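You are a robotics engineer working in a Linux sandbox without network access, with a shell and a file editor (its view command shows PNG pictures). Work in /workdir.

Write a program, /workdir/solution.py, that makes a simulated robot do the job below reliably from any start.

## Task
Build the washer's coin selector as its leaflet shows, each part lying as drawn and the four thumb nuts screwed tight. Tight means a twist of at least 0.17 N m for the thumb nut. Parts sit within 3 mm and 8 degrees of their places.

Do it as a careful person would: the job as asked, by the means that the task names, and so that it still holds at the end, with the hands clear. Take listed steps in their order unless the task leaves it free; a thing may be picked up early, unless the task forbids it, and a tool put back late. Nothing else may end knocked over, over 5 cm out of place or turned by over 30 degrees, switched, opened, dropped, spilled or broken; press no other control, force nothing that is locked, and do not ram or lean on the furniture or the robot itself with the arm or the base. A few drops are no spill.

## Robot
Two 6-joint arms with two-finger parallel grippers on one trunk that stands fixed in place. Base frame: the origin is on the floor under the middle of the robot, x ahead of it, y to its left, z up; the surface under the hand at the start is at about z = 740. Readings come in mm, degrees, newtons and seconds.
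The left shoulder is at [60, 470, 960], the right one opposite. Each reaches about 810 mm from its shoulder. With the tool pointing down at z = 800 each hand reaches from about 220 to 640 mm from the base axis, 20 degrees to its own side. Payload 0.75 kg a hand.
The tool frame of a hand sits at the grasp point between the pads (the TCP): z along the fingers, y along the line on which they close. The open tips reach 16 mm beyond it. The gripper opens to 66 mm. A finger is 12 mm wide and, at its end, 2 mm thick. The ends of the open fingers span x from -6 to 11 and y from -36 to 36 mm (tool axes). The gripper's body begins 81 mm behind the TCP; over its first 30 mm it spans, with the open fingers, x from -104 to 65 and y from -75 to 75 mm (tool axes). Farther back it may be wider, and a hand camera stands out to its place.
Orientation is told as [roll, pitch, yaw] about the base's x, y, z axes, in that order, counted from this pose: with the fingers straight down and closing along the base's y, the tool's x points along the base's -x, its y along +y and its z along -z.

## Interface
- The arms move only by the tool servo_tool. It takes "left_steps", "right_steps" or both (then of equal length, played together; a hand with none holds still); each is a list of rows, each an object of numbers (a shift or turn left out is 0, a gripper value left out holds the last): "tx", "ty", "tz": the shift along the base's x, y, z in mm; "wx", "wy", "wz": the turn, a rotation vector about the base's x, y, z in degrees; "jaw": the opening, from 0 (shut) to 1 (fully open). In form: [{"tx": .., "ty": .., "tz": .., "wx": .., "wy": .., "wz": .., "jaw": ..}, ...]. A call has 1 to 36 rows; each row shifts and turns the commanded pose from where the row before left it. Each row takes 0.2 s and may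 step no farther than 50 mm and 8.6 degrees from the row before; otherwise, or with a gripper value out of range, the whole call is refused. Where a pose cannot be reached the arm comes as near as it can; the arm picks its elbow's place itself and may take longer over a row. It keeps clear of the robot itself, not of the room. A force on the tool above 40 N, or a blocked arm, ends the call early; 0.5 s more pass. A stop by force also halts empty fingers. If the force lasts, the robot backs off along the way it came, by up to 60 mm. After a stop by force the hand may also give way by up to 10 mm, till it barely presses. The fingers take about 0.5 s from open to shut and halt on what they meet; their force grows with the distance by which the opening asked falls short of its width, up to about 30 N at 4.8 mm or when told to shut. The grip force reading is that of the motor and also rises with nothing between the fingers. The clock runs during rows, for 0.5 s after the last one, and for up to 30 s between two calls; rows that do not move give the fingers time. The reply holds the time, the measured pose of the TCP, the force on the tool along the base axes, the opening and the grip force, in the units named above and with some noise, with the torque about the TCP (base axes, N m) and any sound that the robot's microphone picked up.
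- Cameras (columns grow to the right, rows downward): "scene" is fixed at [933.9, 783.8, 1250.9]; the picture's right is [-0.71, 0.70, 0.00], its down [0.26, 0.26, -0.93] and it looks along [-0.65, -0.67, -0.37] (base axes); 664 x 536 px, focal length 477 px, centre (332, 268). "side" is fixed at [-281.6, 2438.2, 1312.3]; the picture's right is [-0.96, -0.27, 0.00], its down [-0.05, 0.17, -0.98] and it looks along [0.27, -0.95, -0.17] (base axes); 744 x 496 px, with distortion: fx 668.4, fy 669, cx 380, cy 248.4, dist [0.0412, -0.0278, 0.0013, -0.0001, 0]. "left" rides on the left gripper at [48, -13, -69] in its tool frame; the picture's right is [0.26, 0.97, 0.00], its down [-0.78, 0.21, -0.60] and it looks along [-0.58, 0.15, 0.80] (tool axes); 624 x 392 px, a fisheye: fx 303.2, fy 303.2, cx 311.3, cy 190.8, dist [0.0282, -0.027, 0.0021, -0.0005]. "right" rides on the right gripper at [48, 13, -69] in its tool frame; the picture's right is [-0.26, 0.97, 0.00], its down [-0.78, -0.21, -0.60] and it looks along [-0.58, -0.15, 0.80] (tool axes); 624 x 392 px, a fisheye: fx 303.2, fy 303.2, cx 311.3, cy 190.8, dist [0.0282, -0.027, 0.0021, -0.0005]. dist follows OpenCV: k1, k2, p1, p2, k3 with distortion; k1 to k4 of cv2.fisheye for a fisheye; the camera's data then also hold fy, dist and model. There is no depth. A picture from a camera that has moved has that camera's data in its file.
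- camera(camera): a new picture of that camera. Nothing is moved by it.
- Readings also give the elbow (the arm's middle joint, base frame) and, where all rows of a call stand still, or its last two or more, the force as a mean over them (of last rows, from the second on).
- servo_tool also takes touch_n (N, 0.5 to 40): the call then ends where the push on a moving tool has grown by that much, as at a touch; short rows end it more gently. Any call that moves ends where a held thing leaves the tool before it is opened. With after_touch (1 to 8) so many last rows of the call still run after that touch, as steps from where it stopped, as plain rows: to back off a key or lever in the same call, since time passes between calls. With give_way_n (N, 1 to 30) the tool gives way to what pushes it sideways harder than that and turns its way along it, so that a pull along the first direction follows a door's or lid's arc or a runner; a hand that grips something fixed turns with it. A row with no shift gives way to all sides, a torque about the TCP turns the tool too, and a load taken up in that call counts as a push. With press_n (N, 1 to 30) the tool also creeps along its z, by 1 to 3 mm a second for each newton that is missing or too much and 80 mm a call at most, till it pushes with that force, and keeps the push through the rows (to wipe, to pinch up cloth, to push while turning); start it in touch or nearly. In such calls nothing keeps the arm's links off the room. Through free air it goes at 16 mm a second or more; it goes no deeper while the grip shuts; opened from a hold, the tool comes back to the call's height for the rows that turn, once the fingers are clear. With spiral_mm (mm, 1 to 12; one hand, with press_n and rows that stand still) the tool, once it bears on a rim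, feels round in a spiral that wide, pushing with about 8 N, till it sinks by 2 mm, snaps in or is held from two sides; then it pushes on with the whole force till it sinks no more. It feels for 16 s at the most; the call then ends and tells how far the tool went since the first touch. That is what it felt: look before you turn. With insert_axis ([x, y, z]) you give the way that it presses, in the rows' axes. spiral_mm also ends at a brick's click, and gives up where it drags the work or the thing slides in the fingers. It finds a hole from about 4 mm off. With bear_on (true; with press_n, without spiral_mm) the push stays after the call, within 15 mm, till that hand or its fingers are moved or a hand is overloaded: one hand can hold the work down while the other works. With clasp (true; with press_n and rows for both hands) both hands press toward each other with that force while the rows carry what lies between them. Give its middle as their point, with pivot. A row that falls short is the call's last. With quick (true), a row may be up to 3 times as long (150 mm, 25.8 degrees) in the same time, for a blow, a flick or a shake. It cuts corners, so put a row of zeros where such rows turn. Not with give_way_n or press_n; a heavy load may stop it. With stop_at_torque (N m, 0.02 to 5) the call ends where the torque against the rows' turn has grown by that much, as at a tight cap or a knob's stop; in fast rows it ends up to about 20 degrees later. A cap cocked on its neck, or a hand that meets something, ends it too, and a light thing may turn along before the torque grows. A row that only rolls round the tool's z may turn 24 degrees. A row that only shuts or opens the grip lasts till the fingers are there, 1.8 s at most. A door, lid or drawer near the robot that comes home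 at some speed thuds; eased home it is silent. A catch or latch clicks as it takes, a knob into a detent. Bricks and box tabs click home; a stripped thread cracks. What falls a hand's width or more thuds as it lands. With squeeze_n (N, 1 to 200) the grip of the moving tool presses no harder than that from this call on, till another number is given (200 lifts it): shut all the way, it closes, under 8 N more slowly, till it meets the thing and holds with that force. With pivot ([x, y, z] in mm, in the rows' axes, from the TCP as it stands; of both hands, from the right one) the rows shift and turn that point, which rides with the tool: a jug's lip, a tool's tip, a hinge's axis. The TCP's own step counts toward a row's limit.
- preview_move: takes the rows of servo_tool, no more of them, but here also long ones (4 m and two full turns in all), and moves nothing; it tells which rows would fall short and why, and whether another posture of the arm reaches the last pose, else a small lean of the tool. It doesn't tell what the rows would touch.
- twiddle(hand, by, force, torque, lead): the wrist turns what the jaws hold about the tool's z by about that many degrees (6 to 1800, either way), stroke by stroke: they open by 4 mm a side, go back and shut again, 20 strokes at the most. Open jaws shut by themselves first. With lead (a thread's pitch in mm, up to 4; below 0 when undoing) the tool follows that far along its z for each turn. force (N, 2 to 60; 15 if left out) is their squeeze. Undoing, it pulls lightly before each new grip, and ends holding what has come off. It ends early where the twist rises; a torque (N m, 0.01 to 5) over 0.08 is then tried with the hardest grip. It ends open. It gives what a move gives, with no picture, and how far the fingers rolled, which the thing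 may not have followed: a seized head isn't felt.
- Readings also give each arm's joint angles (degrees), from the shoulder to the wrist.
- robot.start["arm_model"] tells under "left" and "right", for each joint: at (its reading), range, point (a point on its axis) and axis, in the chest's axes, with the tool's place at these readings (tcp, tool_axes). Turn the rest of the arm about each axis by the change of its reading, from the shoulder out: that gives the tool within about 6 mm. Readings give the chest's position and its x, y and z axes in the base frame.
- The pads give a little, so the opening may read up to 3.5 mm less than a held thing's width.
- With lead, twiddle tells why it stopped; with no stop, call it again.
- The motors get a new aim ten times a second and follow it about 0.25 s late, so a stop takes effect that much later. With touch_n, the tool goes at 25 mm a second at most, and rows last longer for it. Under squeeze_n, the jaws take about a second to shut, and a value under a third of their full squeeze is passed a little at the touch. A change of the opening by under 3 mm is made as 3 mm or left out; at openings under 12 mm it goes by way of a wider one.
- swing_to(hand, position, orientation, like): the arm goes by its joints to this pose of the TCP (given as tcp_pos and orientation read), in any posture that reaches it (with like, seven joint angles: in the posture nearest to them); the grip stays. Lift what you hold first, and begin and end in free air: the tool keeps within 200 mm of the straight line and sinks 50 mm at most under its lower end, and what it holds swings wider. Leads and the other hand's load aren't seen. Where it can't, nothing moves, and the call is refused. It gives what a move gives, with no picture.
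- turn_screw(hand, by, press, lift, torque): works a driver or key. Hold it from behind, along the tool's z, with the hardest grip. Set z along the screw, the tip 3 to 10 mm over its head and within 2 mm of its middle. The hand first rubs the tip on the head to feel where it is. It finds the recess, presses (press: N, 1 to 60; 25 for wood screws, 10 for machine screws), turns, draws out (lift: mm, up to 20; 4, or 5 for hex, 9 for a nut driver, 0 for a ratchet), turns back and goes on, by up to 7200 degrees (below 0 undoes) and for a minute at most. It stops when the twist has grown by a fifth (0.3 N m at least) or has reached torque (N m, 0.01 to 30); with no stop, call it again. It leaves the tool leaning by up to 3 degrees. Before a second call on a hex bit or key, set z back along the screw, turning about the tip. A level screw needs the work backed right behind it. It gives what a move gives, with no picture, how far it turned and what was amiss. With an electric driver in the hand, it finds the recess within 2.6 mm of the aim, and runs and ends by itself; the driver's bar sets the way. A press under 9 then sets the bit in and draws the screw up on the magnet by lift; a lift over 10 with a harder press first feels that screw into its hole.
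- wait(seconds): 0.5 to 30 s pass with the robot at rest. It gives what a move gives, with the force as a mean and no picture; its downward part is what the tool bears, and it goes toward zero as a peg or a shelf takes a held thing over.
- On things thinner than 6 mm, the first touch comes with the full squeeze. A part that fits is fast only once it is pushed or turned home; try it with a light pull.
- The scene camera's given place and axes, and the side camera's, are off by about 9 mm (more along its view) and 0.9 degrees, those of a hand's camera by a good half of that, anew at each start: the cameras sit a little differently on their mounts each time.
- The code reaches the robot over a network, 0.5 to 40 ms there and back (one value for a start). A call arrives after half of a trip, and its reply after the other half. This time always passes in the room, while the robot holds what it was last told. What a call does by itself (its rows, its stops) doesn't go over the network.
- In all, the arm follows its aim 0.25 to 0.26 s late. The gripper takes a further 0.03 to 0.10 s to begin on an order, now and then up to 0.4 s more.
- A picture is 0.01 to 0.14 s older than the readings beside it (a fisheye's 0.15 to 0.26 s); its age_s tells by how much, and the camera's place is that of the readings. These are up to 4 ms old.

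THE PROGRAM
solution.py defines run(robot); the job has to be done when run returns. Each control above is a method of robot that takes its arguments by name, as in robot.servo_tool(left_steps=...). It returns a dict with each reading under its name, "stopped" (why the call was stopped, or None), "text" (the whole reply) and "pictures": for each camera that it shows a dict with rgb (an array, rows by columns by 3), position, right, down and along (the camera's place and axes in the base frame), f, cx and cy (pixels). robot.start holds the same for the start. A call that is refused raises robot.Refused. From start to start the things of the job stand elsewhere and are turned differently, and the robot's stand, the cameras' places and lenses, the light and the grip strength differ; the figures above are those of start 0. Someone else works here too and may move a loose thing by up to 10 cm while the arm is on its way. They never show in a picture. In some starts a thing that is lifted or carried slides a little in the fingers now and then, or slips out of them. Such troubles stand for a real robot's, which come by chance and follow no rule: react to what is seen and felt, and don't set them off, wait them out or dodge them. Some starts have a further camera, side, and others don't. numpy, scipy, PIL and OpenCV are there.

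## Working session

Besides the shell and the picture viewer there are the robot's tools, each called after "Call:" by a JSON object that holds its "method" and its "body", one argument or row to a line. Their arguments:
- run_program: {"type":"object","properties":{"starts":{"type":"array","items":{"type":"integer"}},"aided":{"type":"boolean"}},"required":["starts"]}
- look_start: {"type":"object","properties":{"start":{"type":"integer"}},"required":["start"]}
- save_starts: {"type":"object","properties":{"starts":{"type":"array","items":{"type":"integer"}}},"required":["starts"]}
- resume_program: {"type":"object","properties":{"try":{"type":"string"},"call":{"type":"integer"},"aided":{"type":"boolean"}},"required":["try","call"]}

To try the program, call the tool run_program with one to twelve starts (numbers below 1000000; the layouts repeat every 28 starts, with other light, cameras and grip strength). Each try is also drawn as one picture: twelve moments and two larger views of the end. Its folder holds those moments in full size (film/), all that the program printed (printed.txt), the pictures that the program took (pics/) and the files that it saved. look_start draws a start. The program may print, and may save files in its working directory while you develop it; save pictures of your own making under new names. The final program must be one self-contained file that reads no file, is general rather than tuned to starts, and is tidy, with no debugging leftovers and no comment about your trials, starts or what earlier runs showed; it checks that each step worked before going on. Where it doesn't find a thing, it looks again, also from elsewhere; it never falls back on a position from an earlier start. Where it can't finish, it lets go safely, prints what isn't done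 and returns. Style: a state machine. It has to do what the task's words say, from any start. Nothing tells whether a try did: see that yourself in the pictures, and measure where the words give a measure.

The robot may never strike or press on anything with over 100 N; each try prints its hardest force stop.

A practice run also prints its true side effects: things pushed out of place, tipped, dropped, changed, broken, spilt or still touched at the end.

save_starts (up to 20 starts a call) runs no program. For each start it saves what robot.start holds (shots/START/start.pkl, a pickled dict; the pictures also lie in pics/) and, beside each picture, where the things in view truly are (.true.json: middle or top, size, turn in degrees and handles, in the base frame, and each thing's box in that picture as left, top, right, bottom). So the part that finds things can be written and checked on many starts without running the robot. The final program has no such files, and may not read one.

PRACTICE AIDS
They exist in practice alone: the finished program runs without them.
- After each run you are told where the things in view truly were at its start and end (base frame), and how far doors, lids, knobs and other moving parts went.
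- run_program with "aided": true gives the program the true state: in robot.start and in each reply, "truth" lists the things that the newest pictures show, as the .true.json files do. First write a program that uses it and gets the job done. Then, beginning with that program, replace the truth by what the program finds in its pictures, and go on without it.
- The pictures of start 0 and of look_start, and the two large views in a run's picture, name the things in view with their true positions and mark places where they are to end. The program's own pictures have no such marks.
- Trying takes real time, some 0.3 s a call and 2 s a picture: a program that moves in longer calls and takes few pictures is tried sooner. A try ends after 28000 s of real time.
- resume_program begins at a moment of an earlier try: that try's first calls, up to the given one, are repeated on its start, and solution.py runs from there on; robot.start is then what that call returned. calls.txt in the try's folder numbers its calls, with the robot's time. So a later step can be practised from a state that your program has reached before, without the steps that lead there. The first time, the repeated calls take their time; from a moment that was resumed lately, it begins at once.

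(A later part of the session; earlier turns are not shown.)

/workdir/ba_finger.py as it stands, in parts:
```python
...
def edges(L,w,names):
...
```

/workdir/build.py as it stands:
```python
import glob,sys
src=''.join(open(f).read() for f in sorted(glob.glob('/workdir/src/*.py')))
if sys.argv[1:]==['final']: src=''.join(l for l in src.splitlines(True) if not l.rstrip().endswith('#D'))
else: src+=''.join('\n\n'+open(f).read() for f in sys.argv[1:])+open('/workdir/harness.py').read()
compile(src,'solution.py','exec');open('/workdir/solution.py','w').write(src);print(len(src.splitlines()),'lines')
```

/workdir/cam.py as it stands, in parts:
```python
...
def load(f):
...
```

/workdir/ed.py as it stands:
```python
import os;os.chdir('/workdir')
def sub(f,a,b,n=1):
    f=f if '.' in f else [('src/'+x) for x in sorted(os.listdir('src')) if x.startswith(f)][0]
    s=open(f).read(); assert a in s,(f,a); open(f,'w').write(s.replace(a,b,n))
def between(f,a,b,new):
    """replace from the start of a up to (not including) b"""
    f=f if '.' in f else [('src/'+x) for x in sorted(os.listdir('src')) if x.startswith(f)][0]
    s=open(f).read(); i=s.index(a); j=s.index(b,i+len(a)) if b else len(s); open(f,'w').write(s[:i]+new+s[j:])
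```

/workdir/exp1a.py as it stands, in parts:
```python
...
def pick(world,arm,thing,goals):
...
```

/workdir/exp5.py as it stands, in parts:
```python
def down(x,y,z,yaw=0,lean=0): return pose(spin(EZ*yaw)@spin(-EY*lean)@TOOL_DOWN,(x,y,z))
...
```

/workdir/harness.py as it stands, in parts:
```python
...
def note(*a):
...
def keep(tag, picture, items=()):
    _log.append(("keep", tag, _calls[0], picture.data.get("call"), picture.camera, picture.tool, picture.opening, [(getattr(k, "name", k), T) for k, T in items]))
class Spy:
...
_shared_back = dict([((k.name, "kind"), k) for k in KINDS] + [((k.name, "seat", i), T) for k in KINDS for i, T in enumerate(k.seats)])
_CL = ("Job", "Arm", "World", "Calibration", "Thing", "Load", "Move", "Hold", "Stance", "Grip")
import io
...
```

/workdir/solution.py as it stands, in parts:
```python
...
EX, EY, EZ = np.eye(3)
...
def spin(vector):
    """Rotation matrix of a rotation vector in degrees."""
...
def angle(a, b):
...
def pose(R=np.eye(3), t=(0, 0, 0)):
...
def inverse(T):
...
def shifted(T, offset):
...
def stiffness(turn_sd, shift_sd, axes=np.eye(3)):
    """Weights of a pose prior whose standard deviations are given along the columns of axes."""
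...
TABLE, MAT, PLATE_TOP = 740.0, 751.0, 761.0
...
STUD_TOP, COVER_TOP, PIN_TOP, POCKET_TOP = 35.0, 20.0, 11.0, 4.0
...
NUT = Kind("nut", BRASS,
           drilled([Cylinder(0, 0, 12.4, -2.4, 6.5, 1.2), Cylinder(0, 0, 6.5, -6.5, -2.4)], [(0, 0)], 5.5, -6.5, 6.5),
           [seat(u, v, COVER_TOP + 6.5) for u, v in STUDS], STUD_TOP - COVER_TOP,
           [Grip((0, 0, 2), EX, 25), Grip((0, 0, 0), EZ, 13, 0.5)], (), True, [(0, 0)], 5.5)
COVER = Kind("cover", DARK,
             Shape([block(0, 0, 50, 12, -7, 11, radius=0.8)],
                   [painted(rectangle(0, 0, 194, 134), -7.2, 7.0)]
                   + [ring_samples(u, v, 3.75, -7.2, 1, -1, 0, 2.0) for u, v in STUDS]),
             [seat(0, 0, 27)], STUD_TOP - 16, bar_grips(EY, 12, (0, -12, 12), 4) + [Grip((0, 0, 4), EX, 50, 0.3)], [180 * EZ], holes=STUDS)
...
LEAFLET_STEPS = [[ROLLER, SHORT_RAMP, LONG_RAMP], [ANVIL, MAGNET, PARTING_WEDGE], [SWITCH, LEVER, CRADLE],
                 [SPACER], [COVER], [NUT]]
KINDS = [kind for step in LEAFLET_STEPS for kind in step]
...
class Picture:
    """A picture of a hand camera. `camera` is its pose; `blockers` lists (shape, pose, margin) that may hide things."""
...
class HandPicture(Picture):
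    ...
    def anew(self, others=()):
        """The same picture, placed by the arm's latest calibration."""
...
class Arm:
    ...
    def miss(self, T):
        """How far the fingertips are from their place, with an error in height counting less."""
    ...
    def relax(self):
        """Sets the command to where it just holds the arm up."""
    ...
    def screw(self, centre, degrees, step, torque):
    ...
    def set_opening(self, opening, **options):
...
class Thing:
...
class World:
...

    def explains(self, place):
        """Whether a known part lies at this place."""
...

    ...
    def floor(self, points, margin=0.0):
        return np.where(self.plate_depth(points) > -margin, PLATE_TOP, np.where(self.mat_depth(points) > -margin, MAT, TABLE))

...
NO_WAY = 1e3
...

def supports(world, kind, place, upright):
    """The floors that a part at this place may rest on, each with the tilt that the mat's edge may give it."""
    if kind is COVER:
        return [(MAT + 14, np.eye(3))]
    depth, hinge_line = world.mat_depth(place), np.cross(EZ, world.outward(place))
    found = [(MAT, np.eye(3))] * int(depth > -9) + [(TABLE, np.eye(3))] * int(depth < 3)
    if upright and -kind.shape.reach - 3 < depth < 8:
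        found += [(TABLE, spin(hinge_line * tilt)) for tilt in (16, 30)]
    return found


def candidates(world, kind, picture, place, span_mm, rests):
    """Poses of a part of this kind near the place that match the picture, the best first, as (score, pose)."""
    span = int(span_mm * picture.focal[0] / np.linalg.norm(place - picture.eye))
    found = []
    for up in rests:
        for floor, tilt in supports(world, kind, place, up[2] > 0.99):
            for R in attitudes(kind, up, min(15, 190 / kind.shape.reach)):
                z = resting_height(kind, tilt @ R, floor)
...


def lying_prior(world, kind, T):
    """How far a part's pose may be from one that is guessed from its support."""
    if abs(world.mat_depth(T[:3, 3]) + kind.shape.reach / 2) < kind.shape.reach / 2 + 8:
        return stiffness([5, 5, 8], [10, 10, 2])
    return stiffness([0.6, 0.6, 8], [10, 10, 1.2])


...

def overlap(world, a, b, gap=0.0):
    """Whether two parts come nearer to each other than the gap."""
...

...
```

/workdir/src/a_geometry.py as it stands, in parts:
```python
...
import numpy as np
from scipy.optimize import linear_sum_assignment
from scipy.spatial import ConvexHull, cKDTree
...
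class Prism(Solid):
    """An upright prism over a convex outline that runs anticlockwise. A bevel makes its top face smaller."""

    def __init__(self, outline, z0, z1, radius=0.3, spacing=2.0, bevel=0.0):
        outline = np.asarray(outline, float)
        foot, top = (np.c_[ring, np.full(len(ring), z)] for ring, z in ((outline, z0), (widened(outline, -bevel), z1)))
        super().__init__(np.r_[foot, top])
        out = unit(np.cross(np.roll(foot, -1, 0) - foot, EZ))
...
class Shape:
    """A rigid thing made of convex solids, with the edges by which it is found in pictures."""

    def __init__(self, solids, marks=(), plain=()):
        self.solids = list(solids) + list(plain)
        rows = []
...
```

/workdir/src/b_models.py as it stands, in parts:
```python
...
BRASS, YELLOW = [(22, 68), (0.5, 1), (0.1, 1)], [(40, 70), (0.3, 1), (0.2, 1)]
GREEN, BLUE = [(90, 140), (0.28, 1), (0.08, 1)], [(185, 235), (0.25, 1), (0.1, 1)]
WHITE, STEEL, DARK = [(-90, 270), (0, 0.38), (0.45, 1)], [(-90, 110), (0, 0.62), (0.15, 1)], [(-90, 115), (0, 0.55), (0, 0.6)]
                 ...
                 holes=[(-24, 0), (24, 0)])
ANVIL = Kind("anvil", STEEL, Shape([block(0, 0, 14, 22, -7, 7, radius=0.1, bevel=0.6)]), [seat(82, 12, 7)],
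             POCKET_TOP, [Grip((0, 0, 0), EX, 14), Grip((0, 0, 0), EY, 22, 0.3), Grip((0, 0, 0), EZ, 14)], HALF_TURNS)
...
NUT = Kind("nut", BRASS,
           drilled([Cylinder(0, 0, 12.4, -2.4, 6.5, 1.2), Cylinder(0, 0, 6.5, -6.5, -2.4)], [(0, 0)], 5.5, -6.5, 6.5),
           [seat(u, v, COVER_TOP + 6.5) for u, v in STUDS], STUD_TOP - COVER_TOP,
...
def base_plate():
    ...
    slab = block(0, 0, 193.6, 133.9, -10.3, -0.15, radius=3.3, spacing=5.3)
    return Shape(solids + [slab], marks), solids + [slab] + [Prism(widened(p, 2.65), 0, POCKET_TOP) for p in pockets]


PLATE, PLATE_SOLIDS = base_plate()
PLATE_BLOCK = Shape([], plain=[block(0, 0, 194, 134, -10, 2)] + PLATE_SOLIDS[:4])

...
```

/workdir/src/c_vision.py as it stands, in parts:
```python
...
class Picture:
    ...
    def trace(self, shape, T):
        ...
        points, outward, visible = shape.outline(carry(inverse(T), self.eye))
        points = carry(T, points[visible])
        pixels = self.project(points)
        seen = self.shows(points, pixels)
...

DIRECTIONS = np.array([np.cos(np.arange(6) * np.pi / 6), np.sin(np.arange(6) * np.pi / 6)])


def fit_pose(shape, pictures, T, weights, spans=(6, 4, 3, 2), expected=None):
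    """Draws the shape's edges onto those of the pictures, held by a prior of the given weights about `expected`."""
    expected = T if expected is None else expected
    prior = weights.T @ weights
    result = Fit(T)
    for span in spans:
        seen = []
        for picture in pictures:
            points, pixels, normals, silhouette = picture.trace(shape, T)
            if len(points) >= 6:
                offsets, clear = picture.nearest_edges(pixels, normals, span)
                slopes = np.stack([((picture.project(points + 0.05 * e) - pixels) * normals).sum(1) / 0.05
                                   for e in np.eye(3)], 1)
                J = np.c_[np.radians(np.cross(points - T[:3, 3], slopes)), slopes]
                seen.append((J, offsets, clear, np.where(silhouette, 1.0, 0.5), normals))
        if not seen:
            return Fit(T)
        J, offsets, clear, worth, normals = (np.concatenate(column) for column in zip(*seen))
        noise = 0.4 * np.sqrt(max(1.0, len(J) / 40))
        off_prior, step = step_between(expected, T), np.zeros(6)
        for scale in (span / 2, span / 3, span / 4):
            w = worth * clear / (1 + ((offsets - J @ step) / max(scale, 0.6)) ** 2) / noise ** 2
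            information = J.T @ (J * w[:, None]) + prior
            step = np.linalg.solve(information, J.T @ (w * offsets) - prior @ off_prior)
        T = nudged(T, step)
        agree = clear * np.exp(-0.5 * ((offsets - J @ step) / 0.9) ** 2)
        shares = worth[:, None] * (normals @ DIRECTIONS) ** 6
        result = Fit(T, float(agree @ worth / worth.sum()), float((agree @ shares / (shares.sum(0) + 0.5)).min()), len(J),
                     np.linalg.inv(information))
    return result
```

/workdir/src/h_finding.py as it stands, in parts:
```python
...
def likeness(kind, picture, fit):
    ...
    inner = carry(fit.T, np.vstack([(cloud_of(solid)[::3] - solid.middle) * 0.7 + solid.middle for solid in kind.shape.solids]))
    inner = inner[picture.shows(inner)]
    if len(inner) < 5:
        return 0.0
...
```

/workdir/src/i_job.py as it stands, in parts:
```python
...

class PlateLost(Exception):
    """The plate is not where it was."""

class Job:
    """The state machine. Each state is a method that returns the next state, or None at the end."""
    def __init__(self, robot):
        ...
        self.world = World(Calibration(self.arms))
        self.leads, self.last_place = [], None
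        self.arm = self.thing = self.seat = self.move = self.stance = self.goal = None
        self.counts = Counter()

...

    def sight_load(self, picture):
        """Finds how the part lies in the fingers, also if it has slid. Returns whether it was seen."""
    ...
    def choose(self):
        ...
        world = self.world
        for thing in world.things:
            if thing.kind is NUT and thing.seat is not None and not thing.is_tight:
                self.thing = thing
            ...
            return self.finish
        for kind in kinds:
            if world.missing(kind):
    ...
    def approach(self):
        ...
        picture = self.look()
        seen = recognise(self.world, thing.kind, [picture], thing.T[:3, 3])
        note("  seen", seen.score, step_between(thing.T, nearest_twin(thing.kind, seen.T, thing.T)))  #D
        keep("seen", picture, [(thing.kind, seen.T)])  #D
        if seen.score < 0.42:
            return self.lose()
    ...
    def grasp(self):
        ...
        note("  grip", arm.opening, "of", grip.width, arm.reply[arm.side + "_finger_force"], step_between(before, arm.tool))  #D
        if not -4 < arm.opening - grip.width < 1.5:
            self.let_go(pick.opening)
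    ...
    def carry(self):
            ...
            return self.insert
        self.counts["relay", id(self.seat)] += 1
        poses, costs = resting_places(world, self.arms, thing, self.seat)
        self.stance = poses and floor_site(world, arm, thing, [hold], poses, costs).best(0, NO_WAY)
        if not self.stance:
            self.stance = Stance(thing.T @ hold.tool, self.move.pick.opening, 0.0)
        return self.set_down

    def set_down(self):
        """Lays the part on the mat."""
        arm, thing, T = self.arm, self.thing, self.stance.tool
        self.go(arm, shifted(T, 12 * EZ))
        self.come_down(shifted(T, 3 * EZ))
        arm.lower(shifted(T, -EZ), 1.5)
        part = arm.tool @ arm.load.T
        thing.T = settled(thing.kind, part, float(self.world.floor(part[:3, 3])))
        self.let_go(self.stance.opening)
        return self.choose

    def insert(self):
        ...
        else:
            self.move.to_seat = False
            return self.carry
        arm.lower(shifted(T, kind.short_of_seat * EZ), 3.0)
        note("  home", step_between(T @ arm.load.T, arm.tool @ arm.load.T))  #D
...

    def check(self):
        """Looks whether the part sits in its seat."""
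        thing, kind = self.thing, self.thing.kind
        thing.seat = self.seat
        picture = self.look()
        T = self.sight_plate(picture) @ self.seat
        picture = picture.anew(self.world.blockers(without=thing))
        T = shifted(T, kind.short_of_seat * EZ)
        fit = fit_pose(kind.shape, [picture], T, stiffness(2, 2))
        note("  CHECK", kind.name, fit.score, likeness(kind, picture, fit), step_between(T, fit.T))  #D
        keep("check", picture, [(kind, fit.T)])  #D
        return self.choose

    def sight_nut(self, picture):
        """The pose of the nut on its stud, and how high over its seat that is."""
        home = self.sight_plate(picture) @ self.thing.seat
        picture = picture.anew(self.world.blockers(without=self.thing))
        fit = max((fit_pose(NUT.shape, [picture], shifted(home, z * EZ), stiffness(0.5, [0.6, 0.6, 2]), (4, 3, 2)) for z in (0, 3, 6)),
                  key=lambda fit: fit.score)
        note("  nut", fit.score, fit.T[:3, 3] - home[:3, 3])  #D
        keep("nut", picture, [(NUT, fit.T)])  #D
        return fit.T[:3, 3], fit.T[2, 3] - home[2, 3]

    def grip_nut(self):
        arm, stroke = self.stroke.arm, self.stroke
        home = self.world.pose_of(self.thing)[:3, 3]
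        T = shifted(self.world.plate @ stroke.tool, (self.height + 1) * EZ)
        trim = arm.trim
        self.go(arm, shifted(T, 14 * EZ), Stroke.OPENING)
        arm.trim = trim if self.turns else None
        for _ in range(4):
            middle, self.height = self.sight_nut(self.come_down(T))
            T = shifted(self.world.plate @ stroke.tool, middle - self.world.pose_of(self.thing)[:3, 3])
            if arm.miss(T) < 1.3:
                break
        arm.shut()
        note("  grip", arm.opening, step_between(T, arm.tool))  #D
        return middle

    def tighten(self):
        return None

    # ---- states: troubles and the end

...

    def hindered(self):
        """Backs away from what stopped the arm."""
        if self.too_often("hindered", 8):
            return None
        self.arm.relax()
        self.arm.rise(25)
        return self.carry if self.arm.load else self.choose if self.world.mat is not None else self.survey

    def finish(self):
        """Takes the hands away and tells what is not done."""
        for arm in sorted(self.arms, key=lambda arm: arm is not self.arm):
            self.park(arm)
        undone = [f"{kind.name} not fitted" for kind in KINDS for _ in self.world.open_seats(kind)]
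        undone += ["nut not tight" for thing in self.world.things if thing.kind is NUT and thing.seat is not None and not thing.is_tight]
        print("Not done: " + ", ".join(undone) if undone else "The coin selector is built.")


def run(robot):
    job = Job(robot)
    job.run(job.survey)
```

View /workdir/pics/m1.png

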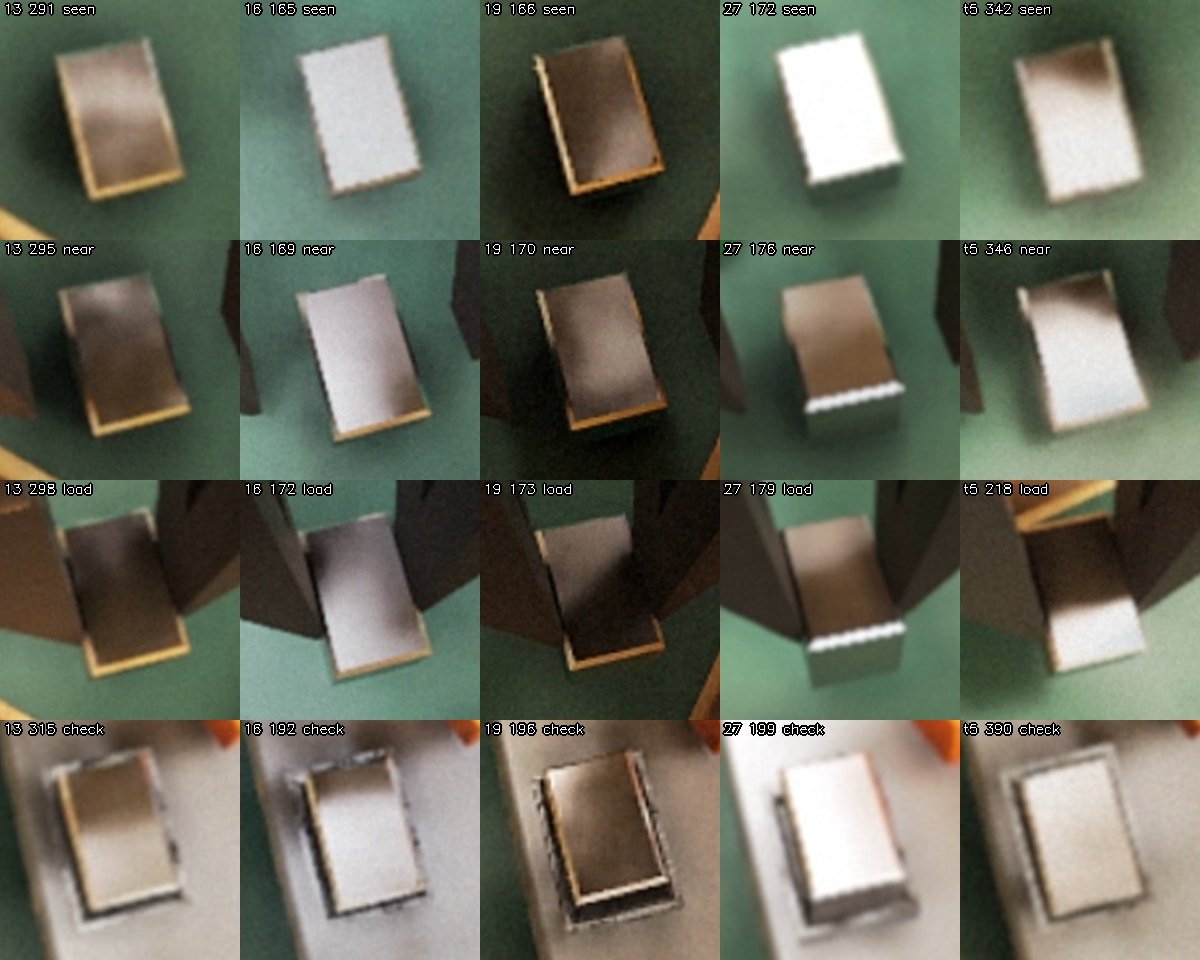

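```bash
cd /workdir && python3 - <<'E'
from ed import *
sub('a','''    """A rigid thing made of convex solids, with the edges by which it is found in pictures."""

    def __init__(self, solids, marks=(), plain=()):
        self.solids = list(solids) + list(plain)''','''    """A rigid thing made of convex solids, with the edges by which it is found in pictures. Of a polished one only
    the top face shows, since its sides mirror the ground."""

    def __init__(self, solids, marks=(), plain=(), is_polished=False):
        self.solids, self.is_polished = list(solids) + list(plain), is_polished''')
sub('a','''    """An upright prism over a convex outline that runs anticlockwise. A bevel makes its top face smaller."""

    def __init__(self, outline, z0, z1, radius=0.3, spacing=2.0, bevel=0.0):
        outline = np.asarray(outline, float)
        foot, top = (np.c_[ring, np.full(len(ring), z)] for ring, z in ((outline, z0), (widened(outline, -bevel), z1)))
''','''    """An upright prism over a convex outline that runs anticlockwise."""

    def __init__(self, outline, z0, z1, radius=0.3, spacing=2.0):
        foot, top = (np.c_[outline, np.full(len(outline), z)] for z in (z0, z1))
''')
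sub('b','Shape([block(0, 0, 14, 22, -7, 7, radius=0.1, bevel=0.6)])','Shape([block(0, 0, 14, 22, -7, 7, radius=0.5, spacing=1.3)], is_polished=True)')
sub('b','GREEN, BLUE = [(90, 140), (0.28, 1), (0.08, 1)]','GREEN, BLUE = [(90, 165), (0.22, 1), (0.08, 1)]')
sub('b','Cylinder(0, 0, 12.4, -2.4, 6.5, 1.2)','Cylinder(0, 0, 12.55, -2.4, 6.5, 1.2)')
sub('c','''        points = carry(T, points[visible])
''','''        if shape.is_polished:
            visible &= np.maximum(shape.edges[:, 6:9] @ T[2, :3], shape.edges[:, 9:12] @ T[2, :3]) > 0.6
        points = carry(T, points[visible])
''')
between('c','def fit_pose',None,'''def fit_pose(shape, pictures, T, weights, spans=(6, 4, 3, 2), expected=None):
    """Draws the shape's edges onto those of the pictures, held by a prior of the given weights about `expected`.

    Blur and glare let a thing look a little larger or smaller than it is; that swelling is a seventh unknown."""
    expected = T if expected is None else expected
    prior = block_diag(weights.T @ weights, SWELLING ** -2)
    result = Fit(T)
    for span in spans:
        seen = []
        for picture in pictures:
            points, pixels, normals, silhouette = picture.trace(shape, T)
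            if len(points) >= 6:
                offsets, clear = picture.nearest_edges(pixels, normals, span)
                slopes = np.stack([((picture.project(points + 0.05 * e) - pixels) * normals).sum(1) / 0.05
                                   for e in np.eye(3)], 1)
                J = np.c_[np.radians(np.cross(points - T[:3, 3], slopes)), slopes, silhouette * np.linalg.norm(slopes, axis=1)]
                seen.append((J, offsets, clear, np.where(silhouette | shape.is_polished, 1.0, 0.5), normals))
        if not seen:
            return Fit(T)
        J, offsets, clear, worth, normals = (np.concatenate(column) for column in zip(*seen))
        noise = 0.4 * np.sqrt(max(1.0, len(J) / 40))
        off_prior, step = np.r_[step_between(expected, T), 0], np.zeros(7)
        for scale in (span / 2, span / 3, span / 4):
            w = worth * clear / (1 + ((offsets - J @ step) / max(scale, 0.6)) ** 2) / noise ** 2
            information = J.T @ (J * w[:, None]) + prior
            step = np.linalg.solve(information, J.T @ (w * offsets) - prior @ off_prior)
        T, step[6] = nudged(T, step[:6]), np.clip(step[6], -2 * SWELLING, 2 * SWELLING)
        agree = clear * np.exp(-0.5 * ((offsets - J @ step) / 0.9) ** 2)
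        shares = worth[:, None] * (normals @ DIRECTIONS) ** 6
        result = Fit(T, float(agree @ worth / worth.sum()), float((agree @ shares / (shares.sum(0) + 0.5)).min()), len(J),
                     np.linalg.inv(information)[:6, :6])
    return result


''')
sub('c','DIRECTIONS = ','SWELLING = 0.2\nDIRECTIONS = ')
sub('a','from scipy.optimize','from scipy.linalg import block_diag\nfrom scipy.optimize')
sub('h','''    inner = inner[picture.shows(inner)]
''','''    inner = inner[picture.shows(inner) & (inner[:, 2] > fit.T[2, 3] + 3 if kind.shape.is_polished else True)]
''')
sub('b','''    return Shape(solids + [slab], marks), solids + [slab] + [Prism(widened(p, 2.65), 0, POCKET_TOP) for p in pockets]


PLATE, PLATE_SOLIDS = base_plate()
''','''    return Shape(solids + [slab], marks), solids + [slab], Shape([], plain=[Prism(widened(p, 2.65), 0, POCKET_TOP) for p in pockets])


PLATE, PLATE_SOLIDS, POCKETS = base_plate()
PLATE_SOLIDS += POCKETS.solids
''')
E
python3 t17.py 019 020;  python3 t14.py 017 020
```

```text
roller 0.61/0.4/-1.0 0.70/0.4/+0.1 0.86/0.5/-0.4 0.68/0.6/-0.8 0.71/0.5/-0.2 0.77/0.7/+1.0 0.85/0.8/-1.8 0.72/0.1/-0.9
short ramp 0.79/0.3/-0.1 0.86/0.3/+0.5 0.84/0.6/-0.5 0.83/0.3/+0.1 0.88/0.4/+0.6 0.81/0.7/+0.2 0.78/0.8/-0.8 0.79/0.3/-0.1
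long ramp 0.85/0.8/-0.1 0.81/0.4/-0.5 0.82/0.2/-0.2 0.84/0.7/-0.3 0.83/0.4/-0.7 0.74/0.2/+0.4 0.81/0.3/-0.1 0.76/0.4/-0.6
anvil 0.61/0.7/+2.1 0.67/0.5/-1.5 0.85/0.6/-1.4 0.71/0.7/-1.9 0.69/0.3/-1.1 0.78/0.2/-0.9 0.83/1.1/-2.0 0.87/0.6/-0.6
magnet 0.47/0.3/+1.4 0.46/1.0/+0.6 0.58/0.6/+0.6 0.47/1.4/+0.5 0.48/0.5/+0.1 0.60/2.2/-2.2 0.51/0.9/-0.7
wedge 0.56/1.0/+2.1 0.82/0.1/-0.6 0.54/0.5/+0.8 0.75/0.2/+0.1 0.69/0.9/+1.0 0.77/0.3/-0.7 0.75/0.8/-0.4
switch 0.56/0.3/+0.4 0.58/0.2/+1.2 0.79/1.0/+0.6 0.74/0.2/+0.8 0.75/0.5/-0.2 0.55/0.8/+1.1
lever 0.71/0.5/-1.6 0.66/0.1/+0.1 0.73/0.3/-0.7 0.65/0.4/-1.0
cradle 0.71/0.7/-0.0 0.79/0.9/+0.4 0.72/0.3/-0.9 0.76/0.6/-0.4
spacer 0.64/0.8/+2.1 0.54/0.6/+0.3 0.61/2.3/+2.5 0.39/1.7/+1.4 0.63/0.4/+0.4 0.19/1.4/-0.5 0.59/0.8/+1.8 0.57/0.6/-1.2 0.60/1.1/-0.2 0.65/0.6/+0.5 0.51/1.4/-3.5 0.62/0.5/+3.4
cover 0.53/1.5/-0.3 0.59/0.7/-0.9
nut 0.78/2.5/+4.9
017_start0: 18 odd 38 15s MISSING [] 
017_start1: 18 odd 51 25s MISSING [] cradle 0.59 d[-10.  -2.  -1.] T90/90
017_start14: 16 odd 44 17s MISSING ['lever', 'spacer'] 
017_start18: 18 odd 27 16s MISSING [] 
017_start2: 18 odd 39 15s MISSING [] 
017_start22: 17 odd 50 21s MISSING ['lever'] cover 0.60 d[-9.  1. -2.] T1/0
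017_start4: 17 odd 54 18s MISSING ['spacer'] cover 0.54 d[-1. -3.  0.] T1/0
017_start9: 18 odd 36 13s MISSING [] roller 0.56 d[ 1. -1. -1.] T90/90
020_start13: 18 odd 48 23s MISSING [] cover 0.55 d[-1.  1. -2.] T1/0
020_start16: 18 odd 41 16s MISSING [] cover 0.59 d[-10.   2.  -1.] T1/0
020_start19: 18 odd 36 21s MISSING [] 
020_start27: 17 odd 31 13s MISSING ['magnet'] 
020_start5: 18 odd 49 28s MISSING [] spacer 0.54 d[ 1. -2. -0.] T0/0 | cover 0.54 d[-0. -1.  0.] T0/0
```

```bash
cd /workdir && python3 - <<'E'
from ed import *
# --- finding
between('h','def supports','def candidates','''def supports(world, kind, place, upright):
    """The floors that a part at this place may rest on, each with a tilt that an edge under it may give it."""
    level = np.eye(3)
    if kind is COVER:
        return [(MAT + 14, level), (MAT, level)]
    depth, hinge_line = world.mat_depth(place), np.cross(EZ, world.outward(place))
    found = [(MAT, level)] * int(depth > -9) + [(TABLE, level)] * int(depth < 3)
    if upright and -kind.shape.reach - 3 < depth < 8:
        found += [(TABLE, spin(hinge_line * tilt)) for tilt in (16, 30)]
    depth = world.plate_depth(place)
    if depth > -kind.shape.reach:
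        top = float(world.floor(place, kind.shape.reach))
        tilts = [spin(spin(EZ * turn) @ EX * 22) for turn in range(0, 360, 60)]
        found = found * int(depth < 3) + [(top, level)] + [(top if depth > 0 else MAT, tilt) for tilt in tilts]
    return found


''')
sub('h','''    if abs(world.mat_depth(T[:3, 3]) + kind.shape.reach / 2) < kind.shape.reach / 2 + 8:
''','''    at_edge = abs(world.mat_depth(T[:3, 3]) + kind.shape.reach / 2) < kind.shape.reach / 2 + 8
    if at_edge or world.plate_depth(T[:3, 3]) > -kind.shape.reach and kind is not COVER:
''')
sub('h','''def overlap(world''','''def find_again(world, thing, picture):
    """The part near its known pose. That pose is preferred to other ways of lying which look much the same."""
    fit = refit(world, thing.kind, picture, thing.T, 12)
    same = Thing(thing.kind, fit.T, likeness(thing.kind, picture, fit))
    if same.score > 0.62:
        return same
    other = recognise(world, thing.kind, [picture], thing.T[:3, 3])
    return other if other.score > same.score + 0.07 else same


def find_at_seat(world, thing, seat, pictures):
    """The part in or over a seat, from pictures that are told in the plate's frame."""
    kind = thing.kind
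    others = [(other.kind.shape, other.seat, 0.6) for other in world.things if other.seat is not None and other is not thing]
    views = [Picture(picture.data, picture.camera, picture.blockers + others + [(POCKETS, np.eye(4), 0.0)]) for picture in pictures]
    finds = []
    for rise in {0.0, kind.short_of_seat or 4.0, kind.catch}:
        fit = fit_pose(kind.shape, views, shifted(seat, rise * EZ), stiffness(3, 2.5), (5, 3, 2))
        share = np.median([likeness(kind, view, Fit(fit.T, 1.0, 1.0)) for view in views])
        finds.append(Thing(kind, fit.T, fit.score * share + 0.04 * (rise <= kind.short_of_seat)))
    return max(finds, key=lambda found: found.score)


def is_home(found, seat):
    step = step_between(seat, found.T)
    return (found.score > 0.3 and np.linalg.norm(step[:3]) < 6 and np.linalg.norm(step[3:5]) < 2.0
            and -3 < step[5] < 2.3 + found.kind.short_of_seat)


def overlap(world''')
sub('f','''        return np.where(self.plate_depth(points) > -margin, PLATE_TOP, np.where''','''        top = PLATE_TOP + COVER_TOP * (not self.open_seats(COVER))
        return np.where(self.plate_depth(points) > -margin, top, np.where''')
sub('b','(), True, [(0, 0)], 5.5)','(), True, [(0, 0)], 6.0)')
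# --- job
sub('i','''        self.leads, self.last_place = [], None
        self.arm = self.thing = self.seat = self.move = self.stance = self.goal = None
''','''        self.leads, self.last_place, self.doubts, self.is_inspected = [], None, [], False
        self.arm = self.thing = self.seat = self.move = self.stance = self.goal = self.screwing = None
''')
sub('i','''class PlateLost''','''TIGHT_TWIST, AMPLE_TWIST = 0.175, 0.25


class PlateLost''')
sub('i','''

TIGHT_TWIST''','''TIGHT_TWIST''')
sub('i','''class Job:''','''class Screwing:
    """How far a nut has been turned down. `running` holds the twists that were read while it turned freely."""

    def __init__(self, stroke):
        self.stroke, self.turns, self.height, self.running, self.firm_passes = stroke, 0.0, NUT.short_of_seat, [], 0


class Job:''')
sub('i','''    def sight_load(self''','''    def on_plate(self, picture):
        """The picture, told in the frame of the plate that it shows."""
        back = inverse(self.sight_plate(picture))
        picture = picture.anew()
        return Picture(picture.data, back @ picture.camera, [(shape, back @ T, margin) for shape, T, margin in picture.blockers])

    def side_view(self, seat, pictures):
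        """One more picture of a seat, from a direction as unlike those of the others as the arm allows."""
        arm, target = self.arm, (self.world.plate @ seat)[:3, 3]
        known = [self.world.plate[:3, :3] @ (picture.eye - seat[:3, 3]) for picture in pictures]
        tools = [viewpoint(arm, target, 80, turn, lean) for turn in (-70, 0, 70) for lean in (0, 20)]
        self.go(arm, max(tools, key=lambda tool: min(angle((tool @ arm.mount)[:3, 3] - target, way) for way in known)))
        return self.on_plate(self.look())

    def sight_load(self''')
between('i','''        for thing in world.things:
            if thing.kind is NUT and thing.seat''','''        for kind in kinds:''','''        if self.doubts:
            self.thing = self.doubts.pop()
            self.seat, place = self.thing.seat, world.pose_of(self.thing)[:3, 3]
            arm = self.nearest_arm(place)
            self.go(arm, viewpoint(arm, place, 70))
            return self.check
        for self.thing in world.slack_nuts():
            return self.start_nut
        kinds = next((step for step in LEAFLET_STEPS if any(map(world.open_seats, step))), [])
        if kinds in ([], [COVER]) and not self.is_inspected:
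            return self.inspect
''')
sub('f','''    def explains(self''','''    def slack_nuts(self):
        return [thing for thing in self.things if thing.kind is NUT and thing.seat is not None and not thing.is_tight]

    def explains(self''')
sub('i','seen = recognise(self.world, thing.kind, [picture], thing.T[:3, 3])','seen = find_again(self.world, thing, picture)')
sub('i','if seen.score < 0.42:','if seen.score < 0.4:')
sub('i','-4 < arm.opening - grip.width < 1.5','-4 < arm.opening - grip.width < 2.5')
sub('i','''        self.counts["relay", id(self.seat)] += 1
        poses, costs = resting_places(world, self.arms, thing, self.seat)
        self.stance = poses and floor_site(world, arm, thing, [hold], poses, costs).best(0, NO_WAY)
        if not self.stance:
            self.stance = Stance(thing.T @ hold.tool, self.move.pick.opening, 0.0)
        return self.set_down

    def set_down(self):
        """Lays the part on the mat."""
        arm, thing, T = self.arm, self.thing, self.stance.tool
        self.go''','''        return self.set_down

    def set_down(self):
        """Lays the part on the mat, or else back where it was."""
        world, arm, thing = self.world, self.arm, self.thing
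        hold = Hold(arm.load.grip, inverse(arm.load.T))
        self.counts["relay", id(self.seat)] += 1
        poses, costs = resting_places(world, self.arms, thing, self.seat)
        self.stance = (poses and floor_site(world, arm, thing, [hold], poses, costs).best(0, NO_WAY)
                       or Stance(thing.T @ hold.tool, self.move.pick.opening, 0.0))
        T = self.stance.tool
        self.go''')
sub('i','float(self.world.floor(part[:3, 3]))','float(world.floor(part[:3, 3]))')
sub('i','''            self.move.to_seat = False
            return self.carry
''','''            return self.set_down
''')
between('i','    def check(self):','    # ---- states: troubles','''    def check(self):
        """Looks from several sides whether the part sits in its seat. If not, it counts as loose again."""
        world, thing, seat = self.world, self.thing, self.seat
        pictures = [self.on_plate(self.look())]
        for _ in range(3):
            pictures.append(self.side_view(seat, pictures))
            found = find_at_seat(world, thing, seat, pictures)
            note("  CHECK", thing.kind.name, len(pictures), found.score, step_between(seat, found.T))  #D
            [keep("check", picture, [(thing.kind, found.T)]) for picture in pictures[-2 + (len(pictures) > 2):]]  #D
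            if is_home(found, seat):
                self.is_inspected &= thing.seat is seat
                thing.seat = seat
                return self.choose
        note("! not home")  #D
        thing.seat, thing.T, thing.is_tight = None, world.plate @ found.T, False
        return self.choose if found.score > 0.42 else self.lose()

    def inspect(self):
        """Before the cover goes on, and at the end: looks whether what was fitted still sits."""
        world, pictures = self.world, []
        for arm in self.arms:
            target = world.plate[:3, 3] + 45 * arm.sign * EY
            pictures += [self.on_plate(self.view(arm, target, 105, turn, lean)) for turn, lean in ((-50, 0), (50, 15))]
        is_closed = not world.open_seats(COVER)
        for thing in world.things:
            if thing.seat is not None and (thing.kind in (COVER, NUT) or not is_closed):
                found = find_at_seat(world, thing, thing.seat, pictures)
                note("  INSPECT", thing.kind.name, found.score, step_between(thing.seat, found.T))  #D
                self.doubts += [] if is_home(found, thing.seat) else [thing]
        self.is_inspected = True
        return self.choose

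    # ---- states: screwing a nut down

    def start_nut(self):
        """Plans the strokes that turn the nut."""
        self.seat = self.thing.seat
        self.screwing = Screwing(plan_stroke(self.world, self.arms, self.thing))
        if not self.screwing.stroke or self.too_often(("start nut", id(self.seat)), 5):
            return self.finish
        note("! stroke", self.screwing.stroke.arm.side, self.screwing.stroke.span, lean_of(self.screwing.stroke.tool))  #D
        return self.turn_nut

    def grip_nut(self):
        """Shuts the fingers on the nut's rim. Returns the nut's middle, or None if it is not there."""
        world, screwing, stroke = self.world, self.screwing, self.screwing.stroke
        arm, home = stroke.arm, world.plate @ stroke.tool
        T = shifted(home, screwing.height * EZ)
        self.go(arm, shifted(T, 14 * EZ), Stroke.OPENING)
        for _ in range(4):
            picture = self.come_down(T)
            plate = self.sight_plate(picture)
            picture = picture.anew(world.blockers(without=self.thing))
            seat = plate @ self.seat
            fit = fit_pose(NUT.shape, [picture], shifted(seat, screwing.height * EZ), stiffness(0.5, [0.6, 0.6, 1.5]), (5, 3, 2))
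            note("  nut", fit.score, fit.T[:3, 3] - seat[:3, 3], "turns", screwing.turns)  #D
            keep("nut", picture, [(NUT, fit.T)])  #D
            if fit.score < 0.25:
                return None
            screwing.height = float(np.clip(fit.T[2, 3] - seat[2, 3], 0.5, NUT.short_of_seat + 1))
            middle = np.r_[fit.T[:2, 3], seat[2, 3] + screwing.height]
            T = shifted(plate @ stroke.tool, middle - seat[:3, 3])
            if arm.miss(T) < 1.3:
                break
        arm.shut()
        note("  nutgrip", arm.opening, arm.reply[arm.side + "_finger_force"], step_between(T, arm.tool))  #D
        return middle if 21 < arm.opening < 27 else None

    def release_nut(self):
        if self.arm.opening < 20:
            self.arm.relax()
            self.arm.rise(20)
        self.arm.set_opening(Stroke.OPENING)

    def doubt_nut(self):
        self.release_nut()
        self.doubts.append(self.thing)
        return self.choose

    def turn_nut(self):
        """Turns the nut down by one stroke."""
        screwing, middle = self.screwing, self.grip_nut()
        arm = self.arm
        if middle is None or screwing.turns > 3 * NUT.short_of_seat:
            return self.doubt_nut()
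        screwing.turns += max(8, arm.screw(arm.tool, middle, np.arange(8, screwing.stroke.span + 1, 8), 0.12)) / 360
        is_stiff = arm.reply["stopped"] or screwing.turns > NUT.short_of_seat + 0.3
        note("  turned", screwing.turns, "twist", arm.twist, "open", arm.opening, arm.reply[arm.side + "_force"])  #D
        screwing.running += [] if is_stiff else [arm.twist]
        self.release_nut()
        return self.nip_up if is_stiff and screwing.height < 3.5 else self.turn_nut

    def nip_up(self):
        """Turns the nut on in small steps and reads the twist, until that is ample or the fingers have slipped."""
        screwing, middle = self.screwing, self.grip_nut()
        arm = self.arm
        if middle is None:
            return self.doubt_nut()
        start, friction, twists = arm.tool, np.median(screwing.running + [0.07]), []
        for turn in np.arange(2.5, 41, 2.5):
            arm.screw(start, middle, [turn], 1.0)
            twists.append(arm.twist - friction)
            if sum(twist > AMPLE_TWIST for twist in twists) > 1 or arm.opening < 20:
                break
        note("! nip", screwing.turns, screwing.height, "friction", friction, "max", max(twists))  #D
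        note("  twists", np.array(twists), arm.opening)  #D
        self.release_nut()
        screwing.firm_passes += sum(twist > TIGHT_TWIST for twist in twists) > 1
        self.thing.is_tight = screwing.firm_passes > 1
        if self.thing.is_tight:
            self.arm.rise(30)
            return self.choose
        if self.too_often(("nip up", id(self.seat)), 12):
            return self.finish
        return self.nip_up if max(twists) > 0.1 else self.turn_nut

''')
between('i','    def hindered(self):','def run(robot)','''    def hindered(self):
        """Backs away from what stopped the arm."""
        if self.too_often("hindered", 10):
            return self.finish
        arm = self.arm
        arm.relax()
        if not arm.load and arm.opening < Stroke.OPENING - 2:
            arm.set_opening(arm.opening + 6)
        arm.rise(25)
        return self.carry if arm.load else self.choose if self.world.mat is not None else self.survey

    def finish(self):
        """Lays down what is held, takes the hands away and tells what is not done."""
        world = self.world
        if not self.too_often("finish", 2):
            if self.arm.load:
                self.set_down()
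            for arm in sorted(self.arms, key=lambda arm: arm is not self.arm):
                self.park(arm)
        undone = [f"{kind.name} not fitted" for kind in KINDS for _ in world.open_seats(kind)]
        undone += ["nut not tight" for _ in world.slack_nuts()]
        print("Not done: " + ", ".join(undone) if undone else "The coin selector is built.")


''')
sub('harness.py','"Stance", "Grip")','"Stance", "Grip", "Screwing", "Stroke")')
sub('harness.py','picture.camera, picture.tool, picture.opening,','picture.camera, picture.blockers[0][1], getattr(picture, "opening", 66.0),')
E
echo 'LIMIT=1700' > x.py; python3 build.py x.py; python3 -m pyflakes solution.py 2>/dev/null | head; sed -n '/def choose/,/def approach/p' src/i_job.py
```

```text
2310 lines
    def choose(self):
        """Takes up the leaflet's next open step, and plans a part's next move."""
        world = self.world
        if self.doubts:
            self.thing = self.doubts.pop()
            self.seat, place = self.thing.seat, world.pose_of(self.thing)[:3, 3]
            arm = self.nearest_arm(place)
            self.go(arm, viewpoint(arm, place, 70))
            return self.check
        for self.thing in world.slack_nuts():
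            return self.start_nut
        kinds = next((step for step in LEAFLET_STEPS if any(map(world.open_seats, step))), [])
        if kinds in ([], [COVER]) and not self.is_inspected:
            return self.inspect
        for kind in kinds:
            if world.missing(kind):
                return self.search
            for self.thing, self.seat in pairings(world, self.arms, kind):
                self.move = plan_move(world, self.arms, self.thing, self.seat, 5.0 * (1 + self.counts["relay", id(self.seat)]))
                if self.move:
                    note("  plan", kind.name, self.move.arm.side, "cost", self.move.cost, "seat" if self.move.to_seat else "relay", "leans", lean_of(self.move.pick.tool), lean_of(self.move.place.tool), "width", self.move.hold.grip.width, self.thing.T[:3, 3])  #D
                    return self.finish if self.too_often(("move", id(self.seat)), 14) else self.approach
        return self.finish

    def approach(self):
```

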